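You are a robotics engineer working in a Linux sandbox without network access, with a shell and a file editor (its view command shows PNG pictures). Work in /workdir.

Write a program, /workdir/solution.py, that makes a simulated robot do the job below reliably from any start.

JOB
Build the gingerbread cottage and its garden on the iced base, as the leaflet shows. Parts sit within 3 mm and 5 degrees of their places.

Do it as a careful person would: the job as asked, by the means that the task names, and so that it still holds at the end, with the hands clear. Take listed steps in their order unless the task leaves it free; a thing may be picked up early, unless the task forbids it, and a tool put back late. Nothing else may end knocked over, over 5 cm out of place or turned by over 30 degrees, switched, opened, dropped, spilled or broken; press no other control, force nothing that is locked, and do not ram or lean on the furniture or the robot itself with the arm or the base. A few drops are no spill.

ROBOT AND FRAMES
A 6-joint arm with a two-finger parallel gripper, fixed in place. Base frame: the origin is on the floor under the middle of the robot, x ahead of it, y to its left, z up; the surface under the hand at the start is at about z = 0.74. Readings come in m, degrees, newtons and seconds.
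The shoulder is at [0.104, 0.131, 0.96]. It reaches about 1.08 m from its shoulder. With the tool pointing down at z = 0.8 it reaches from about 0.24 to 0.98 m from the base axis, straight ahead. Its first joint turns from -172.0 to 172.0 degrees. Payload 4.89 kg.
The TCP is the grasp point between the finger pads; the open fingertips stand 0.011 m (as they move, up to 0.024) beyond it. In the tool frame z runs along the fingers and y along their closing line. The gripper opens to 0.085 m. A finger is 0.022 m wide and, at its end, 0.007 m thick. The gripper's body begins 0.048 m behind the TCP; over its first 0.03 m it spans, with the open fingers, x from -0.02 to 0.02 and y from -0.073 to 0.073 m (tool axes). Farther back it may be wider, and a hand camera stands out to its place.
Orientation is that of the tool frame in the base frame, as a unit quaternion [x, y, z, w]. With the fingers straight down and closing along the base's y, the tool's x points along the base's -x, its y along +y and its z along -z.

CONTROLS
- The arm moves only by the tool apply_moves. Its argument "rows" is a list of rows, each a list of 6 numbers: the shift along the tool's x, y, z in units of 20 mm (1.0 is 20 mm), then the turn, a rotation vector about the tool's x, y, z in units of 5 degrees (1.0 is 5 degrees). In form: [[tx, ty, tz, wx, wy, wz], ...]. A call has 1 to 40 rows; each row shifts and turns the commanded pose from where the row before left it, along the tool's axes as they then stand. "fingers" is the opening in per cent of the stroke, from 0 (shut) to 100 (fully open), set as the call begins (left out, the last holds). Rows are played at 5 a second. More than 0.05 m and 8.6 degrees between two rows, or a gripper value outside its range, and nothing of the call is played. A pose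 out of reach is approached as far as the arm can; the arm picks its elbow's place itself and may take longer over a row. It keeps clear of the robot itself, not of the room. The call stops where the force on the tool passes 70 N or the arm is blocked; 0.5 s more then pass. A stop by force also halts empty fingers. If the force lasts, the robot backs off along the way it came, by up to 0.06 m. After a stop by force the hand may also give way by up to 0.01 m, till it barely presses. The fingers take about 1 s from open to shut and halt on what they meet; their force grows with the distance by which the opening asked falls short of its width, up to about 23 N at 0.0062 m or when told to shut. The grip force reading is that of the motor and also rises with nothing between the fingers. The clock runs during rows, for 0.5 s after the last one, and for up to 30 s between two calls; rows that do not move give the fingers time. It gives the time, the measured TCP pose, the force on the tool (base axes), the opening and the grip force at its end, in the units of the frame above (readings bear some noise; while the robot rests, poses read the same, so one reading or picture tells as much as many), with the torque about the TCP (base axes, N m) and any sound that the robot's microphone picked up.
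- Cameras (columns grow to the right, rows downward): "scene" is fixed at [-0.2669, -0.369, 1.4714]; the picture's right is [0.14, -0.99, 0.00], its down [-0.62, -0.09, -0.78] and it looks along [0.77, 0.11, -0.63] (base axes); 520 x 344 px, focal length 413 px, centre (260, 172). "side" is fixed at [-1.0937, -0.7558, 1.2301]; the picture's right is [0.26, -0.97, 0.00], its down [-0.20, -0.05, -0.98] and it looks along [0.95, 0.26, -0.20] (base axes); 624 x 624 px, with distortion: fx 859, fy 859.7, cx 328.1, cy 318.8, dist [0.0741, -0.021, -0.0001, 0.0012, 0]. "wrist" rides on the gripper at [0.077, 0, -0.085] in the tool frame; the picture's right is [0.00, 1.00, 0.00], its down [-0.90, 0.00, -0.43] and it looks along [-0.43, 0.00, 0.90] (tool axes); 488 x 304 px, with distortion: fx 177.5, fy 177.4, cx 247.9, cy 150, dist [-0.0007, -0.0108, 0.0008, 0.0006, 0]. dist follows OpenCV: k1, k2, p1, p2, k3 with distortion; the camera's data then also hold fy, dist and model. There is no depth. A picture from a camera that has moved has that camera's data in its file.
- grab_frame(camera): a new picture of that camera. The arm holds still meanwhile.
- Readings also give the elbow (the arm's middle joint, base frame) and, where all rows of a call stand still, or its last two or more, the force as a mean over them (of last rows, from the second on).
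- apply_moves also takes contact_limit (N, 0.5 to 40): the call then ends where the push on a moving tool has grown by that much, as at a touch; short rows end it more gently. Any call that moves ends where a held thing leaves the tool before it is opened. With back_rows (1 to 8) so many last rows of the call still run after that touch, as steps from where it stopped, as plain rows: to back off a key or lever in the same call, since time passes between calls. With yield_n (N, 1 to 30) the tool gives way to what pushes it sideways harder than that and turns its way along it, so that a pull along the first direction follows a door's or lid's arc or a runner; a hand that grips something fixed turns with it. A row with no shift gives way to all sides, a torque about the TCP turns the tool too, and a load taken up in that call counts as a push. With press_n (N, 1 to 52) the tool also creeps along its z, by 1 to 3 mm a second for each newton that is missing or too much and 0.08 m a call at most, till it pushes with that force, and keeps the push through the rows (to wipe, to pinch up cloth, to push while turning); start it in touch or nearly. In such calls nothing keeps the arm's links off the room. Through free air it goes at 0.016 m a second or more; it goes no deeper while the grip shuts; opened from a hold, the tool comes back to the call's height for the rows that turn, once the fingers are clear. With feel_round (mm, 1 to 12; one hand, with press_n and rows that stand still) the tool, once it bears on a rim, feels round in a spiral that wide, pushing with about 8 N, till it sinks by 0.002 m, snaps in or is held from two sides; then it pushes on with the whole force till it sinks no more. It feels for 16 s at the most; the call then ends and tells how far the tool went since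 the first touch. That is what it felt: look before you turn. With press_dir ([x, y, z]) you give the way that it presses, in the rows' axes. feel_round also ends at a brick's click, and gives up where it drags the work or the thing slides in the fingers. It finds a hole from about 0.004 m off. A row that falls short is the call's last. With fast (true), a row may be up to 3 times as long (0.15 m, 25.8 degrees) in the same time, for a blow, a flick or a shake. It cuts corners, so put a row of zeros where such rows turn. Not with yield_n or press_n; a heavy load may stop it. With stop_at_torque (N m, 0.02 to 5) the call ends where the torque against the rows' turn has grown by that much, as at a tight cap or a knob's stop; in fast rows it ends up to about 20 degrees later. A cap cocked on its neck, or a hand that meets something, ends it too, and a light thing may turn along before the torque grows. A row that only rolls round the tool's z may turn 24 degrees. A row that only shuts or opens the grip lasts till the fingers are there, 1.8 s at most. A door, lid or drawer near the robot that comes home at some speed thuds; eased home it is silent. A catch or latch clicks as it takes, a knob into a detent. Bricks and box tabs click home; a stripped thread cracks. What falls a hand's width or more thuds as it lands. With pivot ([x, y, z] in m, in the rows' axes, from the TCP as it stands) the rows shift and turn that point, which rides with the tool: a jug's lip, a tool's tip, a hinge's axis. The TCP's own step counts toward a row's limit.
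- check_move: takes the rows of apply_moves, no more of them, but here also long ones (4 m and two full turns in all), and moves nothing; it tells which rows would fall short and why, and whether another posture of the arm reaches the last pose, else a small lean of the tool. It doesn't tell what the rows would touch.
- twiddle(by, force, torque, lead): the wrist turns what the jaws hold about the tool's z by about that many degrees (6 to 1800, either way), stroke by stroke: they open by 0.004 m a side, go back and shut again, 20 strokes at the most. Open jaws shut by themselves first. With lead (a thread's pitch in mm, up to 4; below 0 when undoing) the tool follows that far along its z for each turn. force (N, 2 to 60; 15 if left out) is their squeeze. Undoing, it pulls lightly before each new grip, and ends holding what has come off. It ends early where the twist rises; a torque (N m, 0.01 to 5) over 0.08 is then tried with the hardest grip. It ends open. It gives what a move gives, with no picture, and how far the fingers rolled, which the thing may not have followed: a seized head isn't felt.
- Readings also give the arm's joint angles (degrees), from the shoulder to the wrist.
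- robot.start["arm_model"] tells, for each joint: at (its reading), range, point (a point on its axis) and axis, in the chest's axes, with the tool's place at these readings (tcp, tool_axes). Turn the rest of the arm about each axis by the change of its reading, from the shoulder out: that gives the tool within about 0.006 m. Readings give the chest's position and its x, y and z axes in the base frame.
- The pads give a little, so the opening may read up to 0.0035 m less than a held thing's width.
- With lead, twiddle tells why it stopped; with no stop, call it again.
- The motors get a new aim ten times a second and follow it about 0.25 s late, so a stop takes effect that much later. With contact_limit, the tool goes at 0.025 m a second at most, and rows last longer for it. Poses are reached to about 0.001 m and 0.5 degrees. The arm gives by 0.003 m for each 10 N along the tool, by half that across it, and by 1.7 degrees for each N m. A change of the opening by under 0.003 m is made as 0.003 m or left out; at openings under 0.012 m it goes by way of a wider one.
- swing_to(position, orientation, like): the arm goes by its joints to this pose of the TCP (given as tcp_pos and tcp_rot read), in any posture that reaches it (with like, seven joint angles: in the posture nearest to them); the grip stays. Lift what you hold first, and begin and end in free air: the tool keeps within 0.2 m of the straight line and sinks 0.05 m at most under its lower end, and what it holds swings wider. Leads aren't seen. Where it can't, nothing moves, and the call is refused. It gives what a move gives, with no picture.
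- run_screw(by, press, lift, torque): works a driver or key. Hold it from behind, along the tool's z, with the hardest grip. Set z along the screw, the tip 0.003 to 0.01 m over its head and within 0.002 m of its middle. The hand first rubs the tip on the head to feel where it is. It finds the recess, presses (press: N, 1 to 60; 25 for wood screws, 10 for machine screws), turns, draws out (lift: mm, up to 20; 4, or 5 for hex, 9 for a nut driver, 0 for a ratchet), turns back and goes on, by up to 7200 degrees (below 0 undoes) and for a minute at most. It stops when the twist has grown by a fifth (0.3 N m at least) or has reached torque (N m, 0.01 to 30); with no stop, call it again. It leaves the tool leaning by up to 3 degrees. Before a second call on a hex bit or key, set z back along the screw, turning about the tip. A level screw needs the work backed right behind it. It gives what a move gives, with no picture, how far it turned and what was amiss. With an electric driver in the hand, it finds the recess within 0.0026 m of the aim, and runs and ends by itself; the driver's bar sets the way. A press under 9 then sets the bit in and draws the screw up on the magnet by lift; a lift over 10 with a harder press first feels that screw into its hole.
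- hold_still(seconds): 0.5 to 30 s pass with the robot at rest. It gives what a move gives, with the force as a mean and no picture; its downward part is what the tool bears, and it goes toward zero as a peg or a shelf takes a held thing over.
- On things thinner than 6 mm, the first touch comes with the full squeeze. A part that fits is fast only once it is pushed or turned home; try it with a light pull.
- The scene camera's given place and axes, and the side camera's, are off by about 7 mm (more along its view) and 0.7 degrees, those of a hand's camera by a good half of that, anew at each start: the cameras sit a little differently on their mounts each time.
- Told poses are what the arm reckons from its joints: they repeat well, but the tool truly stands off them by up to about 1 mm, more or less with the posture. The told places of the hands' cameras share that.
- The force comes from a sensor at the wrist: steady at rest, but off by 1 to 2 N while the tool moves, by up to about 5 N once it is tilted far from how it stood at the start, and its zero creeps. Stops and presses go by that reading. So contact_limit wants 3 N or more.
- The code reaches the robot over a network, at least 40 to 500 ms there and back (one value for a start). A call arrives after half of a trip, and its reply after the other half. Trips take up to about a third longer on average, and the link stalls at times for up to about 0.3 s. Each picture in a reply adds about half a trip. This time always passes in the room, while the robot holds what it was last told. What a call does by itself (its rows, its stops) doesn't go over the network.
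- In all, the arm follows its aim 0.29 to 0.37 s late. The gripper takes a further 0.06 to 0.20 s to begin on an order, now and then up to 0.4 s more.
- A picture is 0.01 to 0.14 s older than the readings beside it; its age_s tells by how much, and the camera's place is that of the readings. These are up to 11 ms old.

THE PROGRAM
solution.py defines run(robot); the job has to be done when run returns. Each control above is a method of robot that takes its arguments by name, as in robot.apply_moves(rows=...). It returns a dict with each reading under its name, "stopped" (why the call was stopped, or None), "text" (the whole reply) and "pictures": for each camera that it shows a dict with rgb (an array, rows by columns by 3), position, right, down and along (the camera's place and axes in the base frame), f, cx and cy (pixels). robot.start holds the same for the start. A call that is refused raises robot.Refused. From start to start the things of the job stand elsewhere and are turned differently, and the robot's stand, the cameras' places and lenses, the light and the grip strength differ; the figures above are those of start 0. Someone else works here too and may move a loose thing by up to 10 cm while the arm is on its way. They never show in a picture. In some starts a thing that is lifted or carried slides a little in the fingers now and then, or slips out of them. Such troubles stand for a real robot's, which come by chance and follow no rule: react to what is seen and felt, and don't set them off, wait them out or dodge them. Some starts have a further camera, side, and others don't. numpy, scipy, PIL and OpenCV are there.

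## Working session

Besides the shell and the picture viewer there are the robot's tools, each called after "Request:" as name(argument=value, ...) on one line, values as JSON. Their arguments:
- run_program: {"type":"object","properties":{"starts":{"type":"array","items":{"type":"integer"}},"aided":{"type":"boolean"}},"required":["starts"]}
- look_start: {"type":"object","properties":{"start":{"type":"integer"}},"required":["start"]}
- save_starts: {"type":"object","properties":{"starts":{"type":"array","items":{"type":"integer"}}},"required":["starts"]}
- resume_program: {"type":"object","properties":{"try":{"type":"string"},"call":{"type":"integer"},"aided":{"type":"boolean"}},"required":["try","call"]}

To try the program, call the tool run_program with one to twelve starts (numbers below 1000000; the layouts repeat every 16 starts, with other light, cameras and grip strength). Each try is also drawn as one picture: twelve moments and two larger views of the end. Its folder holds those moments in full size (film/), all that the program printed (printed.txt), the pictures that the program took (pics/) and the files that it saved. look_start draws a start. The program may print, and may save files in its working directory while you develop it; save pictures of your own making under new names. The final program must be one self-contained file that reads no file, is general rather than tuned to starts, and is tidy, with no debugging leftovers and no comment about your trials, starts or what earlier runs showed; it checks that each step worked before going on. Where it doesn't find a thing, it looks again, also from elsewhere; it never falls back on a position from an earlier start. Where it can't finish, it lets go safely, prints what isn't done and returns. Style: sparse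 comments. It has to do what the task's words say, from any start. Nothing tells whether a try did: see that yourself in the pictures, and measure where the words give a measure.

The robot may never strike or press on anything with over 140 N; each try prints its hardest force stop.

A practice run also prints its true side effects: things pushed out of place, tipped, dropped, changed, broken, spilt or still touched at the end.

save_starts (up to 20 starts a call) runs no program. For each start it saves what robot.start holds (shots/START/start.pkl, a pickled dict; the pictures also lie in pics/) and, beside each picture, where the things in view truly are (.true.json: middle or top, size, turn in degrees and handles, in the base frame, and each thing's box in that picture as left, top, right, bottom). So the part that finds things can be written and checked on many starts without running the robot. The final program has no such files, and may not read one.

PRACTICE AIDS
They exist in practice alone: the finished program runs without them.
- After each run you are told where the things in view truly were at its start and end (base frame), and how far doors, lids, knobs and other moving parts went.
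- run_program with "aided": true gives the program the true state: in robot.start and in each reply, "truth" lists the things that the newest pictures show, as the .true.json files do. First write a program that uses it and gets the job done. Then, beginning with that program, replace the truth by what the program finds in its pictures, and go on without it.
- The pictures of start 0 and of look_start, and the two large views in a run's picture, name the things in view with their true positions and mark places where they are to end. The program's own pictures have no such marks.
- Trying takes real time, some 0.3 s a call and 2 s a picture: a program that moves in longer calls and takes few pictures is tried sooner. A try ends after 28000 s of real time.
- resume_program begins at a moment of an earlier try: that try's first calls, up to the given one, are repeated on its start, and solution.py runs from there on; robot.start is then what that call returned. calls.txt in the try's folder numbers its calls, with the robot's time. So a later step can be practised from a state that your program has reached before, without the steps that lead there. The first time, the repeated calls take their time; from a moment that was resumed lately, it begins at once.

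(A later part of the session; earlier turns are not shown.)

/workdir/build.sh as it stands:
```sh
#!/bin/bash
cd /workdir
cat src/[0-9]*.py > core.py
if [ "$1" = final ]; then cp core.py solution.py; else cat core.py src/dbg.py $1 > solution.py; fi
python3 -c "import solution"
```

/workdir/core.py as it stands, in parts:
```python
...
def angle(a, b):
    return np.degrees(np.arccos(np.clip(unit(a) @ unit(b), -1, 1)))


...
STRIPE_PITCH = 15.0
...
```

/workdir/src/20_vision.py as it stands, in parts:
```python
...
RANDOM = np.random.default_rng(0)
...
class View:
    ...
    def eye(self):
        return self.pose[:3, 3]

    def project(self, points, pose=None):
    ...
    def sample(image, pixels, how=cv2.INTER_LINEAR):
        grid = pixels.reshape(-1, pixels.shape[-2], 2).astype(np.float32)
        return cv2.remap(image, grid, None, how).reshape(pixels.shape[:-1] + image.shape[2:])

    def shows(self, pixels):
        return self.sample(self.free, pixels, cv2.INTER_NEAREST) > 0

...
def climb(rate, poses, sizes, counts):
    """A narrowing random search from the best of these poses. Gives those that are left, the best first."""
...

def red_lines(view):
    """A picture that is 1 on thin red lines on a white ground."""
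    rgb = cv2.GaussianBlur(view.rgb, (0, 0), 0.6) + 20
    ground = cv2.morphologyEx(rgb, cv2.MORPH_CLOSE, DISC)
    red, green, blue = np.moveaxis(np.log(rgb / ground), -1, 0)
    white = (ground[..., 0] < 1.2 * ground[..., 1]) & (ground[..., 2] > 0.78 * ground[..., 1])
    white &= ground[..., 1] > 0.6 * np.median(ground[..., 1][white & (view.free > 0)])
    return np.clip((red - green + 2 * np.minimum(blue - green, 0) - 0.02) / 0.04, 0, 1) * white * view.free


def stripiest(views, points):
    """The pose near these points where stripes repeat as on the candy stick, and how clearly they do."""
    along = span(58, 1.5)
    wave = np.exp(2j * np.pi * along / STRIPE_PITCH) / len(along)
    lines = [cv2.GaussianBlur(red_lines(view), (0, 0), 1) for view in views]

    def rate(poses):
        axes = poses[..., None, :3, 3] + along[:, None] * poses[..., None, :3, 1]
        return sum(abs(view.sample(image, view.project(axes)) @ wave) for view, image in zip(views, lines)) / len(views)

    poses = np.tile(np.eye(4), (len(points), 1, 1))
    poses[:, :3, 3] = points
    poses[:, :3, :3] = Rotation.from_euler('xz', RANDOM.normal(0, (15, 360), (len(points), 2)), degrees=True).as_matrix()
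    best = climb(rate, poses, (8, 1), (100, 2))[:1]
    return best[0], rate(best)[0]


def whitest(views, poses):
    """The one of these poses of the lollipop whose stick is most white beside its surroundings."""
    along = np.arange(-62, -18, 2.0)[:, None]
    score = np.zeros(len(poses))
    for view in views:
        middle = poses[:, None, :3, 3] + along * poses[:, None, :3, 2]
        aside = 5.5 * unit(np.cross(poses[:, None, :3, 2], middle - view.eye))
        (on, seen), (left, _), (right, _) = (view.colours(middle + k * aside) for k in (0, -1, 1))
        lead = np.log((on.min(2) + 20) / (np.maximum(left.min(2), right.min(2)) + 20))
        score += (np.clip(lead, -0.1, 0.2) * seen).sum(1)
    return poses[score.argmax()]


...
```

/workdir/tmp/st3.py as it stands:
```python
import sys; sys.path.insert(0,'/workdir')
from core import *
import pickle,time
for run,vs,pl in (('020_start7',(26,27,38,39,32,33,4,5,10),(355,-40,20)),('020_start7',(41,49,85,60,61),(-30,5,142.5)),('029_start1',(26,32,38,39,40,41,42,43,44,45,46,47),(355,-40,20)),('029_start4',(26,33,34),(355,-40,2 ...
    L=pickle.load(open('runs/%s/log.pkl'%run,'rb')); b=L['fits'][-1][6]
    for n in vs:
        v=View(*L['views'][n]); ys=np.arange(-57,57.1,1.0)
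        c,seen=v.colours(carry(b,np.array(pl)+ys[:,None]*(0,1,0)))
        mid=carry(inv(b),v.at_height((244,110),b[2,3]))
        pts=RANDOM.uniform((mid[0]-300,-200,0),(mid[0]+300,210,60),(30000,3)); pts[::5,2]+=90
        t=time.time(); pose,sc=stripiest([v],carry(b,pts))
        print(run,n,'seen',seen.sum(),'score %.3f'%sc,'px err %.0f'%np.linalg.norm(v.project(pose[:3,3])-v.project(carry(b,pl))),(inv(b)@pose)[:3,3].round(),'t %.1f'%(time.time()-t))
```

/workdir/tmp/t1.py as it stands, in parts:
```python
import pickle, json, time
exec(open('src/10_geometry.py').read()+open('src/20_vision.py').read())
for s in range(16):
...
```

View /workdir/tmp/a.png

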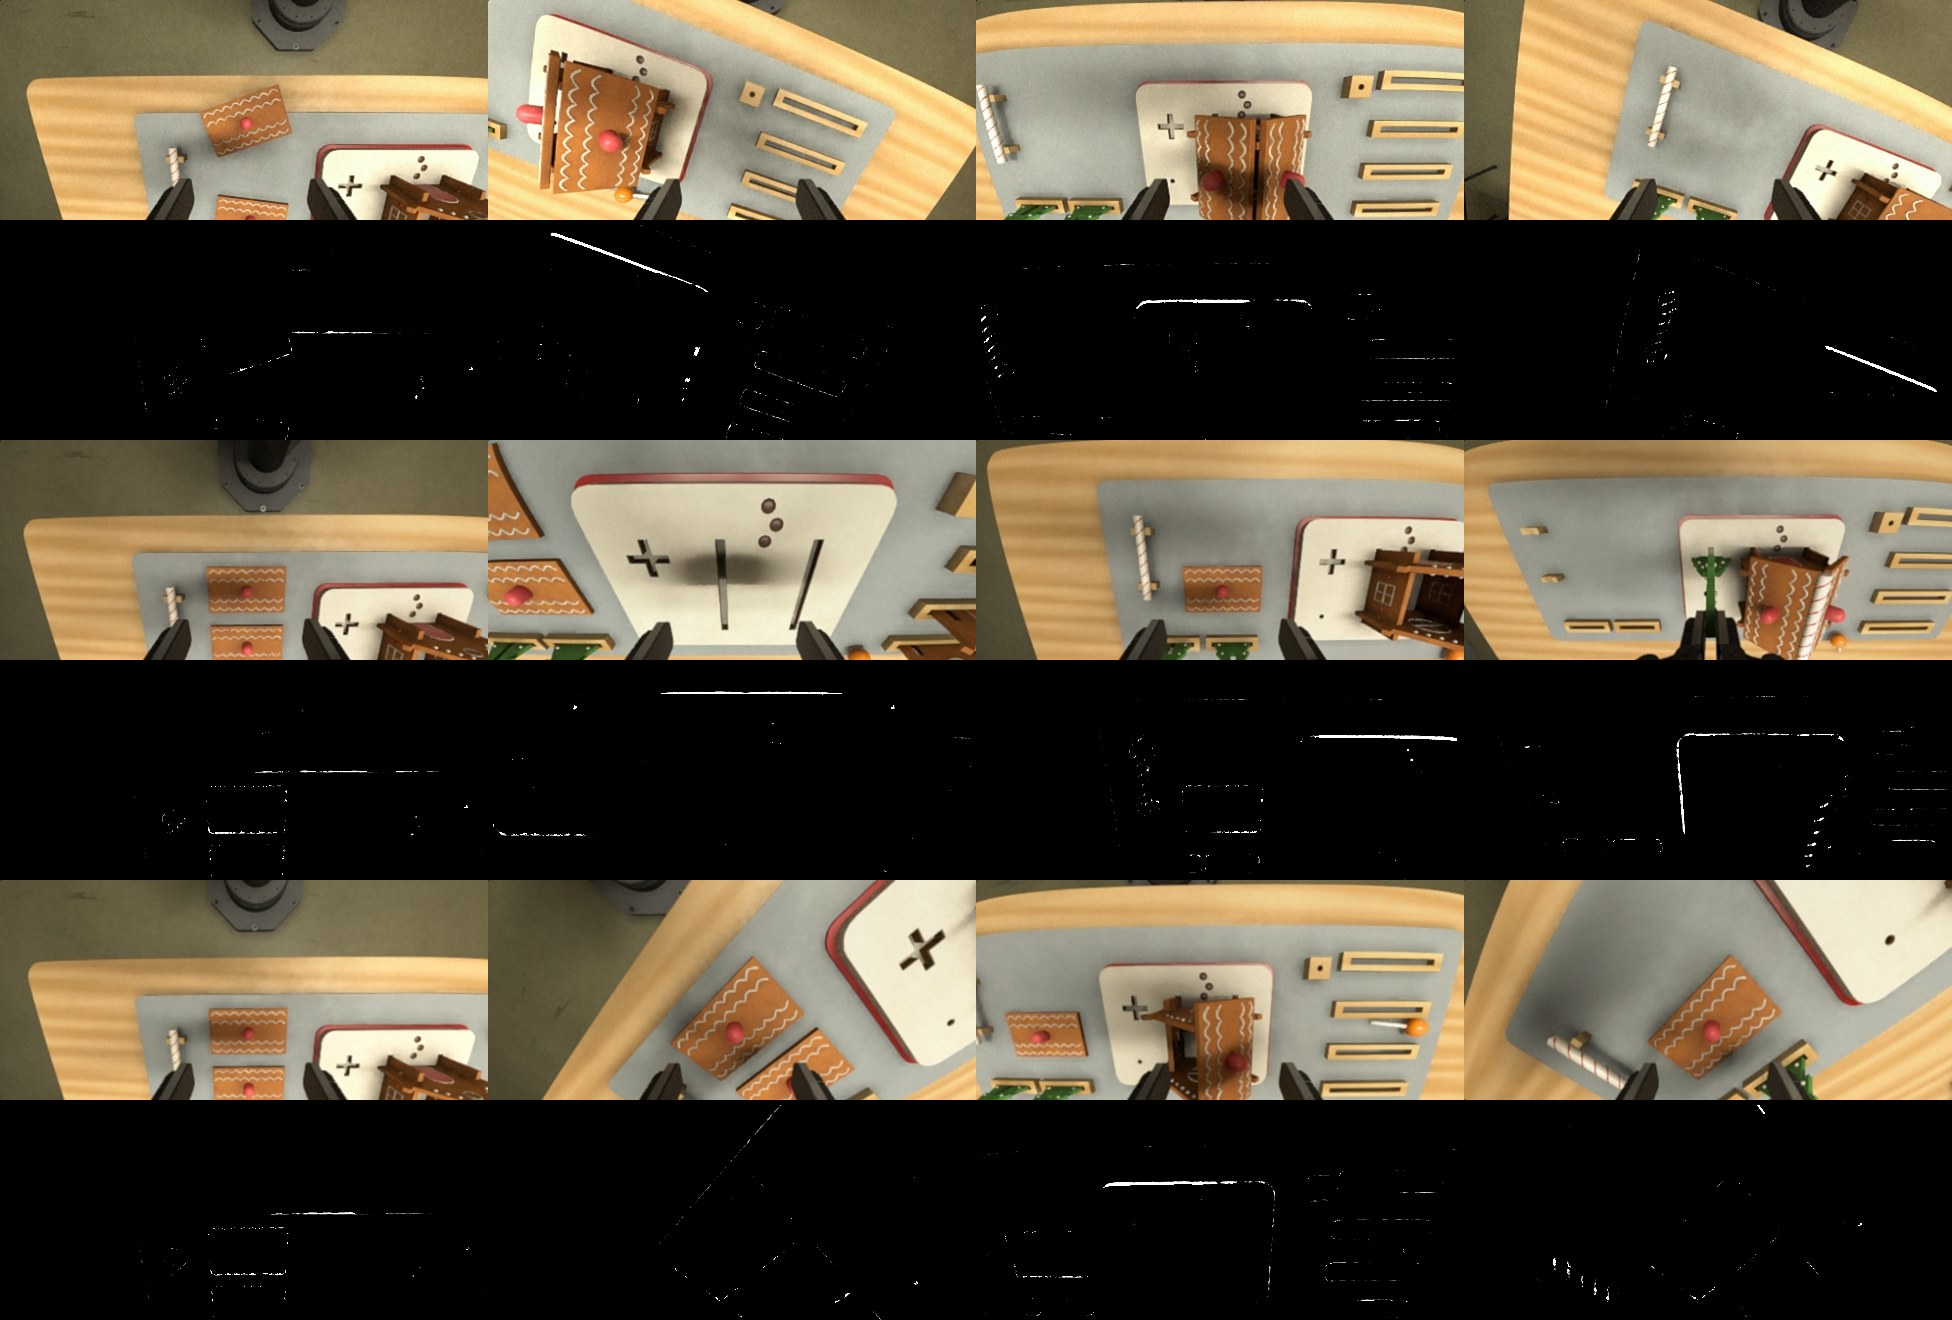

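```bash
cd /workdir && python3 - <<'EOF'
p='src/20_vision.py'; s=open(p).read()
a=s.index('def red_lines('); b=s.index('def whitest(')
s=s[:a]+'''def stripiest(views, points):
    """The pose near these points where red stripes on white repeat as on the candy stick, and the share that do."""
    along = (np.arange(56) - 27.5) * STRIPE_PITCH / 8
    wave = np.exp(2j * np.pi * np.arange(8) / 8) / 8
    hues = [np.log((view.rgb + 20) / (view.rgb[..., 1:2] + 20)) for view in views]

    def rate(poses):
        axes = poses[..., None, :3, 3] + along[:, None] * poses[..., None, :3, 1]
        score = 0
        for view, hue in zip(views, hues):
            pixels = view.project(axes)
            red, _, blue = np.moveaxis(view.sample(hue, pixels), -1, 0).reshape(3, *poses.shape[:-2], 7, 8)
            white = (blue > -0.22) & (red > 0) & view.shows(pixels).reshape(red.shape)
            beats = red @ wave * white.all(-1) * (red.min(-1) < 0.12)
            in_step = (beats * np.exp(-1j * np.angle(beats.sum(-1, keepdims=True)))).real
            score = score + np.tanh(in_step / 0.02).mean(-1)
        return score / len(views)

    poses = np.tile(np.eye(4), (len(points), 1, 1))
    poses[:, :3, 3] = points
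    poses[:, :3, :3] = Rotation.from_euler('xz', RANDOM.normal(0, (15, 360), (len(points), 2)), degrees=True).as_matrix()
    best = climb(rate, poses, (8, 1), (100, 2))[:1]
    return best[0], rate(best)[0]


'''+s[b:]
open(p,'w').write(s)
EOF
./build.sh; python3 tmp/st3.py
```

```text
020_start7 26 seen 38 score 0.728 px err 239 [-35. -79.   2.] t 0.6
020_start7 27 seen 86 score 0.779 px err 5 [362. -33.  19.] t 0.4
020_start7 38 seen 85 score 0.906 px err 26 [363. -62.   8.] t 0.4
020_start7 39 seen 115 score 0.930 px err 5 [359. -43.  28.] t 0.4
020_start7 32 seen 115 score 0.892 px err 7 [364. -27.   5.] t 0.4
020_start7 33 seen 68 score 0.826 px err 37 [365. -78.   9.] t 0.4
020_start7 4 seen 0 score 0.449 px err 346 [-44. -72.   3.] t 0.5
020_start7 5 seen 0 score 0.634 px err 368 [-12. -61.  58.] t 0.4
020_start7 10 seen 0 score 0.539 px err 6993 [-173.   41.   64.] t 0.4
020_start7 41 seen 82 score 0.879 px err 31 [12. -7.  2.] t 0.4
020_start7 49 seen 92 score 0.838 px err 24 [-129.   60.   -4.] t 0.4
020_start7 85 seen 0 score 0.642 px err 197 [ 164. -123.  156.] t 0.4
020_start7 60 seen 0 score 0.587 px err 232 [121.  77.   8.] t 0.5
020_start7 61 seen 0 score 0.602 px err 222 [123.  88.  45.] t 0.4
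029_start1 26 seen 43 score 0.538 px err 248 [-10. -85.  38.] t 0.3
029_start1 32 seen 115 score 0.938 px err 2 [352. -43.  24.] t 0.4
029_start1 38 seen 115 score 0.879 px err 1 [298. -46.  60.] t 0.4
029_start1 39 seen 115 score 0.892 px err 1 [313. -58.  53.] t 0.4
029_start1 40 seen 0 score 0.450 px err 339 [-103.  101.   19.] t 0.5
029_start1 41 seen 0 score 0.593 px err 310 [-125.  -69.  106.] t 0.4
029_start1 42 seen 65 score 0.711 px err 17 [369. -62.  11.] t 0.4
029_start1 43 seen 0 score 0.606 px err 505 [101.  43.  21.] t 0.4
029_start1 44 seen 115 score 0.886 px err 6 [360. -32.  20.] t 0.4
029_start1 45 seen 78 score 0.846 px err 19 [358. -61.  16.] t 0.4
029_start1 46 seen 0 score 0.560 px err 482 [126. -66.  13.] t 0.4
029_start1 47 seen 0 score 0.641 px err 331 [-129.  -71.   34.] t 0.3
029_start4 26 seen 42 score 0.682 px err 242 [-40. -67.   7.] t 0.3
029_start4 33 seen 0 score 0.607 px err 241 [-30. -88.  36.] t 0.3
029_start4 34 seen 72 score 0.821 px err 21 [354. -62.  18.] t 0.3
029_start2 24 seen 0 score 0.737 px err 261 [-160.  -77.  130.] t 0.5
```

```bash
cd /workdir; wc -l src/*.py; cat build.sh; cat src/10_geometry.py
```

```text
  258 src/10_geometry.py
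  376 src/20_vision.py
  149 src/30_arm.py
  226 src/40_bench.py
  533 src/50_parts.py
   97 src/dbg.py
 1639 total
#!/bin/bash
cd /workdir
cat src/[0-9]*.py > core.py
if [ "$1" = final ]; then cp core.py solution.py; else cat core.py src/dbg.py $1 > solution.py; fi
python3 -c "import solution"
"""Builds the gingerbread cottage and its garden. Lengths are in mm, angles in degrees.

The board frame has its origin on the board under the middle of the iced base, x toward the
garden, y toward the back of the cottage and z up.
"""
import copy
import itertools

import cv2
import numpy as np
from scipy.optimize import least_squares
from scipy.spatial.transform import Rotation

UP = np.array([0.0, 0.0, 1.0])


class Trouble(Exception):
    """A step did not work."""


class Slipped(Trouble):
    """The held part has left the fingers."""


# ---------------------------------------------------------------- poses

def frame(shift=(0, 0, 0), turn=(0, 0, 0)):
    pose = np.eye(4)
    pose[:3, :3] = cv2.Rodrigues(np.radians(np.asarray(turn, float)))[0]
    pose[:3, 3] = shift
    return pose


def yawed(shift, yaw):
    return frame(shift, (0, 0, yaw))


def from_axes(origin, x, z):
    z = unit(z)
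    y = unit(np.cross(z, x))
    pose = frame(origin)
    pose[:3, :3] = np.column_stack([np.cross(y, z), y, z])
    return pose


def inv(pose):
    back = np.eye(4)
    back[:3, :3] = pose[:3, :3].T
    back[:3, 3] = -pose[:3, :3].T @ pose[:3, 3]
    return back


def carry(pose, points):
    return np.asarray(points, float) @ pose[:3, :3].T + pose[:3, 3]


def turn_of(pose):
    return Rotation.from_matrix(pose[:3, :3]).as_rotvec(degrees=True)


def raised(pose, height):
    return frame(UP * height) @ pose


def unit(v):
    v = np.asarray(v, float)
    return v / np.maximum(np.linalg.norm(v, axis=-1, keepdims=True), 1e-9)


def gap(a, b):
    """Distance and angle between two poses."""
    return np.linalg.norm(a[:3, 3] - b[:3, 3]), np.linalg.norm(turn_of(inv(a) @ b))


def angle(a, b):
    return np.degrees(np.arccos(np.clip(unit(a) @ unit(b), -1, 1)))


def span(reach, step):
    count = int(round(reach / step))
    return np.arange(-count, count + 1) * step


# ---------------------------------------------------------------- shapes

def line(a, b, spacing=2.0, inset=1.0):
    """Rows of point and tangent along a straight edge."""
    a, b = np.asarray(a, float), np.asarray(b, float)
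    length = np.linalg.norm(b - a)
    if length < 3 * inset:
        return np.zeros((0, 6))
    at = np.linspace(inset, length - inset, max(2, int(length / spacing)))
    way = (b - a) / length
    return np.column_stack([a + at[:, None] * way, np.tile(way, (len(at), 1))])


def ring(centre, axis, radius, count):
    basis = from_axes(centre, np.roll(axis, 1) + (0.3, 0.5, 0.1), axis)[:3, :3]
    turn = np.linspace(0, 2 * np.pi, count, endpoint=False)
    out = np.column_stack([np.cos(turn), np.sin(turn), 0 * turn]) @ basis.T
    return np.column_stack([centre + radius * out, np.cross(basis[:, 2], out)])


class Prism:
    """An outline in x and z, drawn out along y."""
    GRAIN = 0.25

    def __init__(self, outline, half):
        self.outline, self.half = np.array(outline, float), half
        low, high = self.outline.min(0), self.outline.max(0)
        self.low, self.high = np.array([low[0], -half, low[1]]), np.array([high[0], half, high[1]])
        self.middle = (self.low + self.high) / 2
        self.corner = low - 2
        filled = np.zeros(((high - low + 4) / self.GRAIN).astype(int)[::-1] + 1, np.uint8)
        cv2.fillPoly(filled, [np.round((self.outline - self.corner) / self.GRAIN).astype(np.int32)], 1)
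        self.inside = cv2.erode(filled, np.ones((3, 3), np.uint8)) > 0
        self.outside = cv2.distanceTransform(1 - filled, cv2.DIST_L2, 5) * self.GRAIN
        rims = []
        for before, here, after in zip(np.roll(self.outline, 1, 0), self.outline, np.roll(self.outline, -1, 0)):
            rims += [line((here[0], y, here[1]), (after[0], y, after[1])) for y in (-half, half)]
            if unit(here - before) @ unit(after - here) < 0.6:
                rims.append(line((here[0], -half, here[1]), (here[0], half, here[1]), min(2.0, half / 5)))
        self.rims = np.vstack(rims)

    def edges(self, eye):
        return self.rims[~self.hides(self.rims[:, :3], eye)]

    def face(self, spacing):
        """Evenly spread points of the middle plane."""
        xs, zs = (self.middle[k] + span(self.high[k] - self.middle[k] - spacing / 2, spacing) for k in (0, 2))
        points = np.array([(x, 0, z) for x in xs for z in zs])
        return points[self.inside[self.cell(points)]]

    def cell(self, points):
        index = np.round((points[..., ::2] - self.corner) / self.GRAIN).astype(int)
        index = np.clip(index, 0, np.array(self.inside.shape[::-1]) - 1)
        return index[..., 1], index[..., 0]

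    def hides(self, points, eye):
        ray = eye - points
        ray = np.where(abs(ray) < 1e-6, 1e-6, ray)
        ends = np.stack([(self.low + 0.02 - points) / ray, (self.high - 0.02 - points) / ray])
        enter, leave = np.maximum(ends.min(0).max(1), 0), np.minimum(ends.max(0).min(1), 1)
        at = enter[:, None] + (leave - enter)[:, None] * np.linspace(0, 1, 40)
        samples = points[:, None] + at[..., None] * ray[:, None]
        return (leave > enter) & self.inside[self.cell(samples)].any(1)

    def distance(self, points):
        near = np.clip(points, self.low, self.high)
        return np.hypot(np.linalg.norm(points - near, axis=-1), self.outside[self.cell(near)])


def box(half_x, half_y, bottom, top):
    return Prism([(-half_x, bottom), (half_x, bottom), (half_x, top), (-half_x, top)], half_y)


def biscuit(right_half):
    return Prism(right_half + [(-x, z) for x, z in right_half[::-1] if x], 3.5)


class Round:
    """Balls (centre, radius) and rods (end, end, radius); their edges depend on the view."""

    def __init__(self, balls=(), rods=()):
        self.balls = [(np.array(c, float), r) for c, r in balls]
        self.rods = [(np.array(a, float), np.array(b, float), r) for a, b, r in rods]

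    def edges(self, eye):
        rims = []
        for centre, radius in self.balls:
            sine = radius / np.linalg.norm(eye - centre)
            way = unit(eye - centre)
            rims.append(ring(centre + way * radius * sine, way, radius * np.sqrt(1 - sine ** 2), 48))
        for a, b, radius in self.rods:
            way = unit(b - a)
            out = eye - a - way * ((eye - a) @ way)
            sine = radius / max(np.linalg.norm(out), radius)
            side = np.cross(way, unit(out)) * np.sqrt(1 - sine ** 2)
            for sign in (-1, 1):
                offset = radius * (unit(out) * sine + sign * side)
                rims.append(line(a + offset, b + offset))
            rims += [ring(end, way, radius, 20) for end in (a, b)]
        rims = np.vstack(rims)
        return rims[~self.hides(rims[:, :3], eye)]

    def distance(self, points):
        apart = [np.linalg.norm(points - centre, axis=-1) - radius for centre, radius in self.balls]
        for a, b, radius in self.rods:
            way, length = unit(b - a), np.linalg.norm(b - a)
            along = (points - a) @ way
            across = np.linalg.norm(points - a - along[..., None] * way, axis=-1)
            apart.append(np.maximum(across - radius, abs(along - length / 2) - length / 2))
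        return np.min(apart, axis=0)

    def hides(self, points, eye):
        samples = points[:, None] + unit(eye - points)[:, None] * np.arange(0.5, 90, 1.5)[:, None]
        return (self.distance(samples) < -0.2).any(1)


class Group:
    """A shape with attachments that hide things and take up room, but show no edges."""

    def __init__(self, main, *others):
        self.main, self.all = main, (main, *others)

    def edges(self, eye):
        rims = self.main.edges(eye)
        return rims[~self.hides(rims[:, :3], eye)]

    def hides(self, points, eye):
        return np.any([shape.hides(points, eye) for shape in self.all], axis=0)

    def distance(self, points):
        return np.min([shape.distance(points) for shape in self.all], axis=0)


class Icing:
    """The edges of the base's white top; the white lies to the left of each tangent."""
    bright_left = True

    def __init__(self):
        rims = [line((-105, -95, ICING), (105, -95, ICING), 5), line((125, -75, ICING), (125, 75, ICING), 5),
                line((105, 95, ICING), (-105, 95, ICING), 5), line((-125, 75, ICING), (-125, -75, ICING), 5)]
        for cut in CUTS:
            cut = np.column_stack([cut, np.full(len(cut), ICING)])
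            rims += [line(a, b, 3, 2) for a, b in zip(cut, np.roll(cut, -1, 0))]
        self.rims = np.vstack(rims + [ring(np.array([*HOLE, ICING]), -UP, 3.4, 12)])

    def edges(self, eye):
        return self.rims


TABLE = 740.0
BOARD_THICKNESS = 10.0
ICING = 18.0
SLOT_FLOOR = 8.0
HOUSE = np.array([-30.0, 5.0])
TREE = np.array([78.0, -35.0])
HOLE = np.array([82.0, 52.0])
CROSS_ARM = np.array([(-4.2, 4.2), (-4.2, 18.7), (4.2, 18.7)])
CUTS = [HOUSE + (x, 0) + np.array([(-4.2, -58.7), (-4.2, 58.7), (4.2, 58.7), (4.2, -58.7)]) for x in (-42, 42)]
CUTS.append(TREE + np.vstack([CROSS_ARM @ yawed((0, 0, 0), 90 * k)[:2, :2] for k in range(4)]))

BASE_TOP = Icing()
WALL = biscuit([(58, 0), (58, 66), (46.2, 66), (44.2, 64), (44.2, 36), (35.8, 36), (35.8, 64), (33.8, 66)])
GABLE = biscuit([(37.8, 0), (37.8, 28), (46.2, 28), (46.2, 0), (60, 0), (60, 52), (70.5, 62.5), (63.5, 69.5),
                 (56, 62), (0, 118)])
TREE_SIDE = [(18, 0), (18, 12), (32, 12), (20, 38), (27, 38), (14.5, 60), (20, 60)]
NOTCHED_TREE = biscuit(TREE_SIDE + [(11.5, 82), (6.2, 82), (4.2, 80), (4.2, 40)])
POINTED_TREE = biscuit([(4.2, 42), (4.2, 0)] + TREE_SIDE + [(0, 104)])
GUMDROP = np.array([0.0, 0.0, 17.0])
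ROOF = Group(box(38, 62, 0, 6), Round(balls=[(GUMDROP, 9)], rods=[((0, 0, 6), GUMDROP, 9)]))
STICK = Round(rods=[((0, -60, 0), (0, 60, 0), 6)])
STRIPE_PITCH = 15.0
BALL = Round(balls=[((0, 0, 0), 14.4)])
TIP = np.array([0.0, 0.0, -66.0])
LOLLIPOP = Round(balls=[((0, 0, 0), 14.4), (TIP + 1.2 * UP, 1.2)], rods=[((0, 0, -14), (0, 0, -61), 2.5)])
NIB = Group(Round(balls=[(2.5 * UP, 2.5)]), Round(rods=[(2.5 * UP, 60 * UP, 2.6)]))
```

```bash
cd /workdir; cat src/20_vision.py
```

```text
# ---------------------------------------------------------------- the hand

def fingertip(opening):
    """How far the fingertips stand beyond the TCP."""
    return np.sqrt(57.5 ** 2 - (opening / 2 - 5.7) ** 2) - 33.0


def finger_hulls(opening):
    """Corner points of the fingers' convex pieces, in the tool frame."""
    tip, inner = fingertip(opening), opening / 2
    pieces = [[(11, inner, tip), (11, inner + 8, tip), (11, inner, tip - 38), (11, inner + 16, tip - 30)],
              [(14, inner + 1, tip - 38), (14, inner + 16, tip - 28), (14, inner + 33, tip - 48),
               (14, inner + 1, tip - 50)],
              [(20, inner + 3, tip - 48), (20, inner + 32, tip - 48), (20, 72, -70), (20, 7, -75)]]
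    hulls = [np.array([(sx * x, side * y, z) for x, y, z in piece for sx in (-1, 1)])
             for piece in pieces for side in (-1, 1)]
    return hulls + [np.array(list(itertools.product((-20, 20), (-30, 30), (-48, -75))))]


# ---------------------------------------------------------------- pictures

RANDOM = np.random.default_rng(0)
DISC = cv2.getStructuringElement(cv2.MORPH_ELLIPSE, (5, 5))


class View:
    """A picture with its camera; mount corrects the camera's told pose and tint its colours."""

    def __init__(self, picture, mount=np.eye(4), tool=None, opening=None, tint=1.0):
        axes = Rotation.from_matrix(np.column_stack([picture[k] for k in ('right', 'down', 'along')]))
        self.told = frame(np.array(picture['position']) * 1000, axes.as_rotvec(degrees=True))
        self.pose, self.tool = self.told @ mount, tool
        self.focal = np.array([picture['f'], picture.get('fy', picture['f'])])
        self.centre = np.array([picture['cx'], picture['cy']]) - 0.5
        self.dist = np.array(picture.get('dist', np.zeros(5)), float)
        self.take((picture['rgb'] * tint).astype(np.float32))
        self.free = np.zeros(self.rgb.shape[:2], np.uint8)
        self.free[3:-3, 3:-3] = 1
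        if tool is not None:
            for hull in finger_hulls(opening):
                pixels = np.round(self.project(carry(tool, hull))).astype(np.int32)
                cv2.fillConvexPoly(self.free, cv2.convexHull(pixels), 0)
            self.free = cv2.erode(self.free, np.ones((5, 5), np.uint8))

    def take(self, rgb):
        self.rgb, soft = rgb, cv2.GaussianBlur(rgb, (0, 0), 0.5)
        self.level = cv2.GaussianBlur(rgb.mean(2), (0, 0), 2.5) + 25
        self.slopes = [cv2.Scharr(soft, cv2.CV_32F, *way) / 32 for way in ((1, 0), (0, 1))]

    def unpiped(self):
        """This view without its thin white lines."""
        view = copy.copy(self)
        view.take(cv2.morphologyEx(self.rgb, cv2.MORPH_OPEN, DISC))
        return view

    @property
    def eye(self):
        return self.pose[:3, 3]

    def project(self, points, pose=None):
        local = carry(inv(self.pose if pose is None else pose), points)
        depth = np.maximum(local[..., 2], 1.0)
        x, y = local[..., 0] / depth, local[..., 1] / depth
        k1, k2, p1, p2, k3 = self.dist
        r2 = np.minimum(x * x + y * y, 3.6)
        radial = 1 + r2 * (k1 + r2 * (k2 + r2 * k3))
        bent = np.stack([x * radial + 2 * p1 * x * y + p2 * (r2 + 2 * x * x),
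                         y * radial + p1 * (r2 + 2 * y * y) + 2 * p2 * x * y], -1)
        return np.clip(bent * self.focal + self.centre, -5000, 5000)

    def ray(self, pixel):
        matrix = np.array([[self.focal[0], 0, self.centre[0]], [0, self.focal[1], self.centre[1]], [0, 0, 1]])
        x, y = cv2.undistortPoints(np.array([[pixel]], float), matrix, self.dist)[0, 0]
        return unit(self.pose[:3, :3] @ (x, y, 1))

    def at_height(self, pixel, height):
        ray = self.ray(pixel)
        return self.eye + ray * (height - self.eye[2]) / min(ray[2], -0.05)

    @staticmethod
    def sample(image, pixels, how=cv2.INTER_LINEAR):
        grid = pixels.reshape(-1, pixels.shape[-2], 2).astype(np.float32)
        return cv2.remap(image, grid, None, how).reshape(pixels.shape[:-1] + image.shape[2:])

    def shows(self, pixels):
        return self.sample(self.free, pixels, cv2.INTER_NEAREST) > 0

    def colours(self, points):
        """Colours at these points, and where they are in plain view."""
        pixels = self.project(points)
        return self.sample(self.rgb, pixels), self.shows(pixels)

    def contrast(self, pixels, normals, signed=False, how=cv2.INTER_LINEAR):
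        """Colour change across an edge; signed, it counts only a rise of brightness."""
        change = sum(self.sample(self.slopes[k], pixels, how) * normals[..., k, None] for k in (0, 1))
        return np.maximum(change[..., 1], 0) if signed else np.sqrt((change ** 2).mean(-1))

    def visible_edges(self, shape, pose, others):
        rims = shape.edges(carry(inv(pose), self.eye))
        points = carry(pose, rims[:, :3])
        if not len(points):
            return rims
        keep = self.shows(self.project(points))
        for other, where in others:
            back = inv(where)
            keep &= ~other.hides(carry(back, points), carry(back, self.eye))
        return rims[keep]

    def outline(self, points, tangents):
        """Pixels of edge points and the normals there, to the left of the tangents."""
        pixels = self.project(points)
        way = unit(self.project(points + 0.1 * tangents) - pixels)
        return pixels, way[..., ::-1] * (1, -1)

    def match(self, shape, pose, others, reach):
        """Model points, with the nearest clear edge in the picture for each."""
        rims = self.visible_edges(shape, pose, others)
        if not len(rims):
            return np.zeros((0, 3)), np.zeros((0, 2)), np.zeros((0, 2)), np.zeros(0)
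        pixels, normals = self.outline(carry(pose, rims[:, :3]), rims[:, 3:] @ pose[:3, :3].T)
        offsets = span(reach + 0.25, 0.25)
        profile = self.contrast(pixels[:, None] + offsets[:, None] * normals[:, None], normals[:, None],
                                getattr(shape, 'bright_left', False), cv2.INTER_CUBIC)
        left, middle, right = profile[:, :-2], profile[:, 1:-1], profile[:, 2:]
        peaks = middle * (middle > left) * (middle >= right)
        best = (peaks * np.exp(-(offsets[1:-1] / reach) ** 2)).argmax(1)
        left, middle, right, peak = (a[np.arange(len(best)), best] for a in (left, middle, right, peaks))
        offset = offsets[1 + best] + 0.125 * (right - left) / np.maximum(2 * middle - left - right, 1e-3) * (peak > 0)
        strength = peak / self.sample(self.level, pixels)
        return rims[:, :3], pixels + offset[:, None] * normals, normals, np.clip((strength - 0.015) / 0.06, 0, 1)


def search(views, shape, poses, others=()):
    """The one of these poses whose edges lie best on the pictures' edges."""
    poses = np.array(poses)
    middle = poses[len(poses) // 2]
    score = np.zeros(len(poses))
    for view in views:
        rims = view.visible_edges(shape, middle, others)
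        rims = rims[::max(1, len(rims) // 200)]
        for first in range(0, len(poses) if len(rims) else 0, 2000):
            turns = poses[first:first + 2000, :3, :3].transpose(0, 2, 1)
            points = rims[:, :3] @ turns + poses[first:first + 2000, None, :3, 3]
            pixels, normals = view.outline(points, rims[:, 3:] @ turns)
            strength = view.contrast(pixels, normals, getattr(shape, 'bright_left', False))
            strength = strength / (view.sample(view.level, pixels) + 1) * view.shows(pixels)
            score[first:first + 2000] += (strength / (strength + 0.06)).sum(1)
    return poses[score.argmax()]


def around(pose, **spans):
    """Poses near this one; x, y, z shift along its axes and rx, ry, rz turn about them."""
    steps = [span(*spans[key]) if key in spans else [0.0] for key in ('x', 'y', 'z', 'rx', 'ry', 'rz')]
    steps = np.array(list(itertools.product(*steps)))
    moves = np.tile(np.eye(4), (len(steps), 1, 1))
    moves[:, :3, 3] = steps[:, :3]
    moves[:, :3, :3] = Rotation.from_rotvec(steps[:, 3:], degrees=True).as_matrix()
    return pose @ moves


def jitter(count, shift, turn):
    moves = np.tile(np.eye(4), (count, 1, 1))
    moves[:, :3, 3] = RANDOM.normal(0, shift, (count, 3))
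    moves[:, :3, :3] = Rotation.from_rotvec(RANDOM.normal(0, turn, (count, 3)), degrees=True).as_matrix()
    return moves


def refine(views, shape, pose, doubt, others=(), reaches=(3, 2, 1.5, 1.5)):
    """Fits the pose to the edges. Gives the pose and the share of edges that it explains."""
    doubt = np.array(doubt, float)
    free = doubt > 0
    values = np.zeros(free.sum())

    def moved(values):
        step = np.zeros(6)
        step[free] = values
        return pose @ frame(step[:3], step[3:])

    for reach in reaches:
        matches = [view.match(shape, moved(values), others, reach) for view in views]
        weight = np.concatenate([m[3] for m in matches])
        if weight.sum() < 8:
            return pose, 0.0

        def misses(values):
            now = moved(values)
            return np.concatenate([((view.project(carry(now, points)) - found) * normals).sum(1)
                                   for view, (points, found, normals, _) in zip(views, matches)])

        for _ in range(4):
            miss = misses(values)
            slope = np.column_stack([(misses(values + step) - miss) / 0.01 for step in 0.01 * np.eye(len(values))])
            trust = weight / (1 + (miss / (0.25 * reach)) ** 2) ** 2
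            normal = slope.T @ (slope * trust[:, None]) + np.diag(doubt[free] ** -2)
            values = values - np.linalg.solve(normal, slope.T @ (trust * miss) + values * doubt[free] ** -2)
    return moved(values), float(np.mean((weight > 0.2) & (abs(misses(values)) < 0.8)))


def spot_base(view, height, centre, reach, grain):
    """Matches the base's pattern in the picture as seen from above. Gives a score and the board's pose."""
    grid = np.stack(np.meshgrid(span(reach, grain), span(reach, grain)), -1) + centre
    colours, seen = view.colours(np.dstack([grid, np.full(grid.shape[:2], height + ICING)]))
    if seen.sum() < 100:
        return -1.0, None
    white = np.log(colours.min(2) + 20)
    white[~seen] = np.median(white[seen])
    pattern = np.full((341, 341), -0.5, np.float32)
    cv2.rectangle(pattern, (170 - 105, 170 - 75), (170 + 105, 170 + 75), 0.0, 40)
    cv2.rectangle(pattern, (170 - 105, 170 - 75), (170 + 105, 170 + 75), 0.0, -1)
    cv2.fillPoly(pattern, [np.round(cut + 170).astype(np.int32) for cut in CUTS], -1.2)
    pattern = cv2.GaussianBlur(pattern, (0, 0), grain / 2)
    used = np.zeros_like(pattern)
    used[170 - 110:170 + 111, 170 - 140:170 + 141] = 1
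    steps = span(180, grain)
    local = np.stack(np.meshgrid(steps, steps), -1)
    best = (-1.0, None)
    for yaw in range(0, 360, 3):
        pixels = local @ yawed((0, 0, 0), yaw)[:2, :2] + 170
        scores = cv2.matchTemplate(white, View.sample(pattern, pixels), cv2.TM_CCOEFF_NORMED,
                                   mask=View.sample(used, pixels, cv2.INTER_NEAREST))
        scores[~(abs(scores) <= 1)] = -1
        row, column = np.unravel_index(scores.argmax(), scores.shape)
        if scores[row, column] > best[0]:
            place = grid[row + len(steps) // 2, column + len(steps) // 2]
            best = (float(scores[row, column]), yawed((*place, height), yaw))
    return best


def is_red(rgb):
    red, green, blue = np.moveaxis(rgb + 4, -1, 0)
    return (red > 1.9 * green) & (blue > 0.72 * green) & (red > 60)


def is_orange(rgb):
    red, green, blue = np.moveaxis(rgb + 4, -1, 0)
    return (blue < 0.3 * red) & (green > 0.36 * red) & (green < 0.8 * red) & (red > 0.55 * np.percentile(red, 70))


def is_brown(rgb):
    red, green, blue = np.moveaxis(rgb + 4, -1, 0)
    return (green > 0.36 * red) & (green < 0.7 * red) & (blue < 0.8 * green) & (blue < 0.5 * red)


def is_green(rgb):
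    red, green, blue = np.moveaxis(rgb + 4, -1, 0)
    return (green > 1.25 * red) & (green > 1.4 * blue)


def patch(view, test, known):
    """A picture that is 1 where the colour shows, -1 where it doesn't, and 0 on the fingers and known parts."""
    covered = 1 - view.free
    for shape, pose in known:
        rims = shape.edges(carry(inv(pose), view.eye))
        if len(rims):
            pixels = np.round(view.project(carry(pose, rims[:, :3]))).astype(np.int32)
            cv2.fillConvexPoly(covered, cv2.convexHull(pixels), 1)
    covered = cv2.dilate(covered, DISC)
    mask = cv2.morphologyEx(cv2.medianBlur(test(view.rgb).astype(np.uint8), 3), cv2.MORPH_CLOSE, DISC) * (1 - covered)
    cv2.drawContours(mask, cv2.findContours(mask, cv2.RETR_EXTERNAL, cv2.CHAIN_APPROX_NONE)[0], -1, 1, -1)
    return (2 * mask.astype(np.float32) - 1) * (1 - covered)


def climb(rate, poses, sizes, counts):
    """A narrowing random search from the best of these poses. Gives those that are left, the best first."""
    scores = rate(poses)
    for size, count in zip(np.geomspace(*sizes, 20), np.geomspace(*counts, 20).astype(int)):
        poses = poses[np.argsort(-scores)[:count], None]
        trials = np.concatenate([poses, poses @ jitter(60, 0.5 * size, size)], 1)
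        rates = rate(trials)
        poses, scores = trials[np.arange(count), rates.argmax(1)], rates.max(1)
    return poses[np.argsort(-scores)]


def best_covers(views, patches, shape, point):
    """Poses near the point in which a biscuit covers the most of its colour and has the same outline."""
    face = shape.face(np.sqrt(np.prod((shape.high - shape.low)[::2])) / 10) - shape.middle
    rims = shape.rims[shape.rims[:, 1] == shape.half]
    rims = rims[::len(rims) // 50] - (*shape.middle, 0, 0, 0)
    soft = [cv2.GaussianBlur(mask, (0, 0), 2) for mask in patches]
    apart = [sum(cv2.distanceTransform(np.uint8(mask == side), cv2.DIST_L2, 5) for side in (-1, 1)) for mask in patches]

    def cover(poses):
        points = face @ poses[..., :3, :3].swapaxes(-1, -2) + poses[..., None, :3, 3]
        return sum((abs((unit(view.eye - poses[..., :3, 3]) * poses[..., :3, 1]).sum(-1)) + 0.2)
                   * view.sample(mask, view.project(points)).mean(-1) for view, mask in zip(views, soft))

    def outline(poses):
        score = 4 * cover(poses)
        for view, distances in zip(views, apart):
            sight = (view.eye - poses[..., None, :3, 3]) @ poses[..., :3, :3] - rims[:, :3]
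            points = np.broadcast_to(rims[:, :3], sight.shape).copy()
            points[..., 1] *= np.sign(sight[..., 1] * (sight[..., 2] * rims[:, 3] - sight[..., 0] * rims[:, 5]))
            pixels = view.project(points @ poses[..., :3, :3].swapaxes(-1, -2) + poses[..., None, :3, 3])
            score = score - np.minimum(view.sample(distances, pixels), 5).mean(-1)
        return score

    rests = np.array([yawed(point, yaw) @ frame(turn=(lean, 0, 0)) for yaw in range(0, 360, 10) for lean in (0, 45, 90)])
    poses = climb(cover, np.vstack([rests @ jitter(len(rests), 10, 10) for _ in range(30)]), (10, 3), (80, 20))
    poses = np.vstack([poses, poses @ frame(turn=(0, 180, 0))])
    return climb(outline, poses, (5, 0.5), (40, 4))[:3] @ frame(-shape.middle)


def stripiest(views, points):
    """The pose near these points where red stripes on white repeat as on the candy stick, and the share that do."""
    along = (np.arange(56) - 27.5) * STRIPE_PITCH / 8
    wave = np.exp(2j * np.pi * np.arange(8) / 8) / 8
    hues = [np.log((view.rgb + 20) / (view.rgb[..., 1:2] + 20)) for view in views]

    def rate(poses):
        axes = poses[..., None, :3, 3] + along[:, None] * poses[..., None, :3, 1]
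        score = 0
        for view, hue in zip(views, hues):
            pixels = view.project(axes)
            red, _, blue = np.moveaxis(view.sample(hue, pixels), -1, 0).reshape(3, *poses.shape[:-2], 7, 8)
            white = (blue > -0.22) & (red > 0) & view.shows(pixels).reshape(red.shape)
            beats = red @ wave * white.all(-1) * (red.min(-1) < 0.12)
            in_step = (beats * np.exp(-1j * np.angle(beats.sum(-1, keepdims=True)))).real
            score = score + np.tanh(in_step / 0.02).mean(-1)
        return score / len(views)

    poses = np.tile(np.eye(4), (len(points), 1, 1))
    poses[:, :3, 3] = points
    poses[:, :3, :3] = Rotation.from_euler('xz', RANDOM.normal(0, (15, 360), (len(points), 2)), degrees=True).as_matrix()
    best = climb(rate, poses, (8, 1), (100, 2))[:1]
    return best[0], rate(best)[0]


def whitest(views, poses):
    """The one of these poses of the lollipop whose stick is most white beside its surroundings."""
    along = np.arange(-62, -18, 2.0)[:, None]
    score = np.zeros(len(poses))
    for view in views:
        middle = poses[:, None, :3, 3] + along * poses[:, None, :3, 2]
        aside = 5.5 * unit(np.cross(poses[:, None, :3, 2], middle - view.eye))
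        (on, seen), (left, _), (right, _) = (view.colours(middle + k * aside) for k in (0, -1, 1))
        lead = np.log((on.min(2) + 20) / (np.maximum(left.min(2), right.min(2)) + 20))
        score += (np.clip(lead, -0.1, 0.2) * seen).sum(1)
    return poses[score.argmax()]


def blobs(view, test, height, radius):
    """Places at this height of round patches of a colour that are about this large."""
    mask = cv2.morphologyEx(test(view.rgb).astype(np.uint8), cv2.MORPH_CLOSE, np.ones((3, 3), np.uint8))
    found = []
    for contour in cv2.findContours(mask, cv2.RETR_EXTERNAL, cv2.CHAIN_APPROX_NONE)[0]:
        pixel, sides, _ = cv2.minAreaRect(contour)
        point = view.at_height(pixel, height)
        across = 2 * radius * view.focal[0] / carry(inv(view.pose), point)[2]
        if 0.45 * across < min(sides) + 1 < 1.5 * across and max(sides) < 2.5 * across:
            found.append(point)
    return found


def crossing(eyes, points):
    """The point nearest to the lines from these eyes through these points."""
    across = [np.eye(3) - np.outer(unit(point - eye), unit(point - eye)) for eye, point in zip(eyes, points)]
    return np.linalg.solve(sum(across), sum(matrix @ eye for matrix, eye in zip(across, eyes)))


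def calibrate(views, boards, start):
    """The camera's mount and the board's pose that explain all views; boards holds each view's own fit."""
    matches = [view.match(BASE_TOP, board, (), 2) for view, board in zip(views, boards)]

    def unpack(values):
        return frame(values[:3], values[3:6]), start @ yawed(values[6:9], values[9])

    def misses(values):
        mount, board = unpack(values)
        return np.concatenate([((view.project(carry(board, points), view.told @ mount) - found) * normals).sum(1)
                               * weight for view, (points, found, normals, weight) in zip(views, matches)])

    rough = least_squares(misses, np.zeros(10), loss='soft_l1', f_scale=0.5)
    fine = least_squares(misses, rough.x, loss='cauchy', f_scale=0.3)
    return (*unpack(fine.x), float(np.median(abs(fine.fun))))
```

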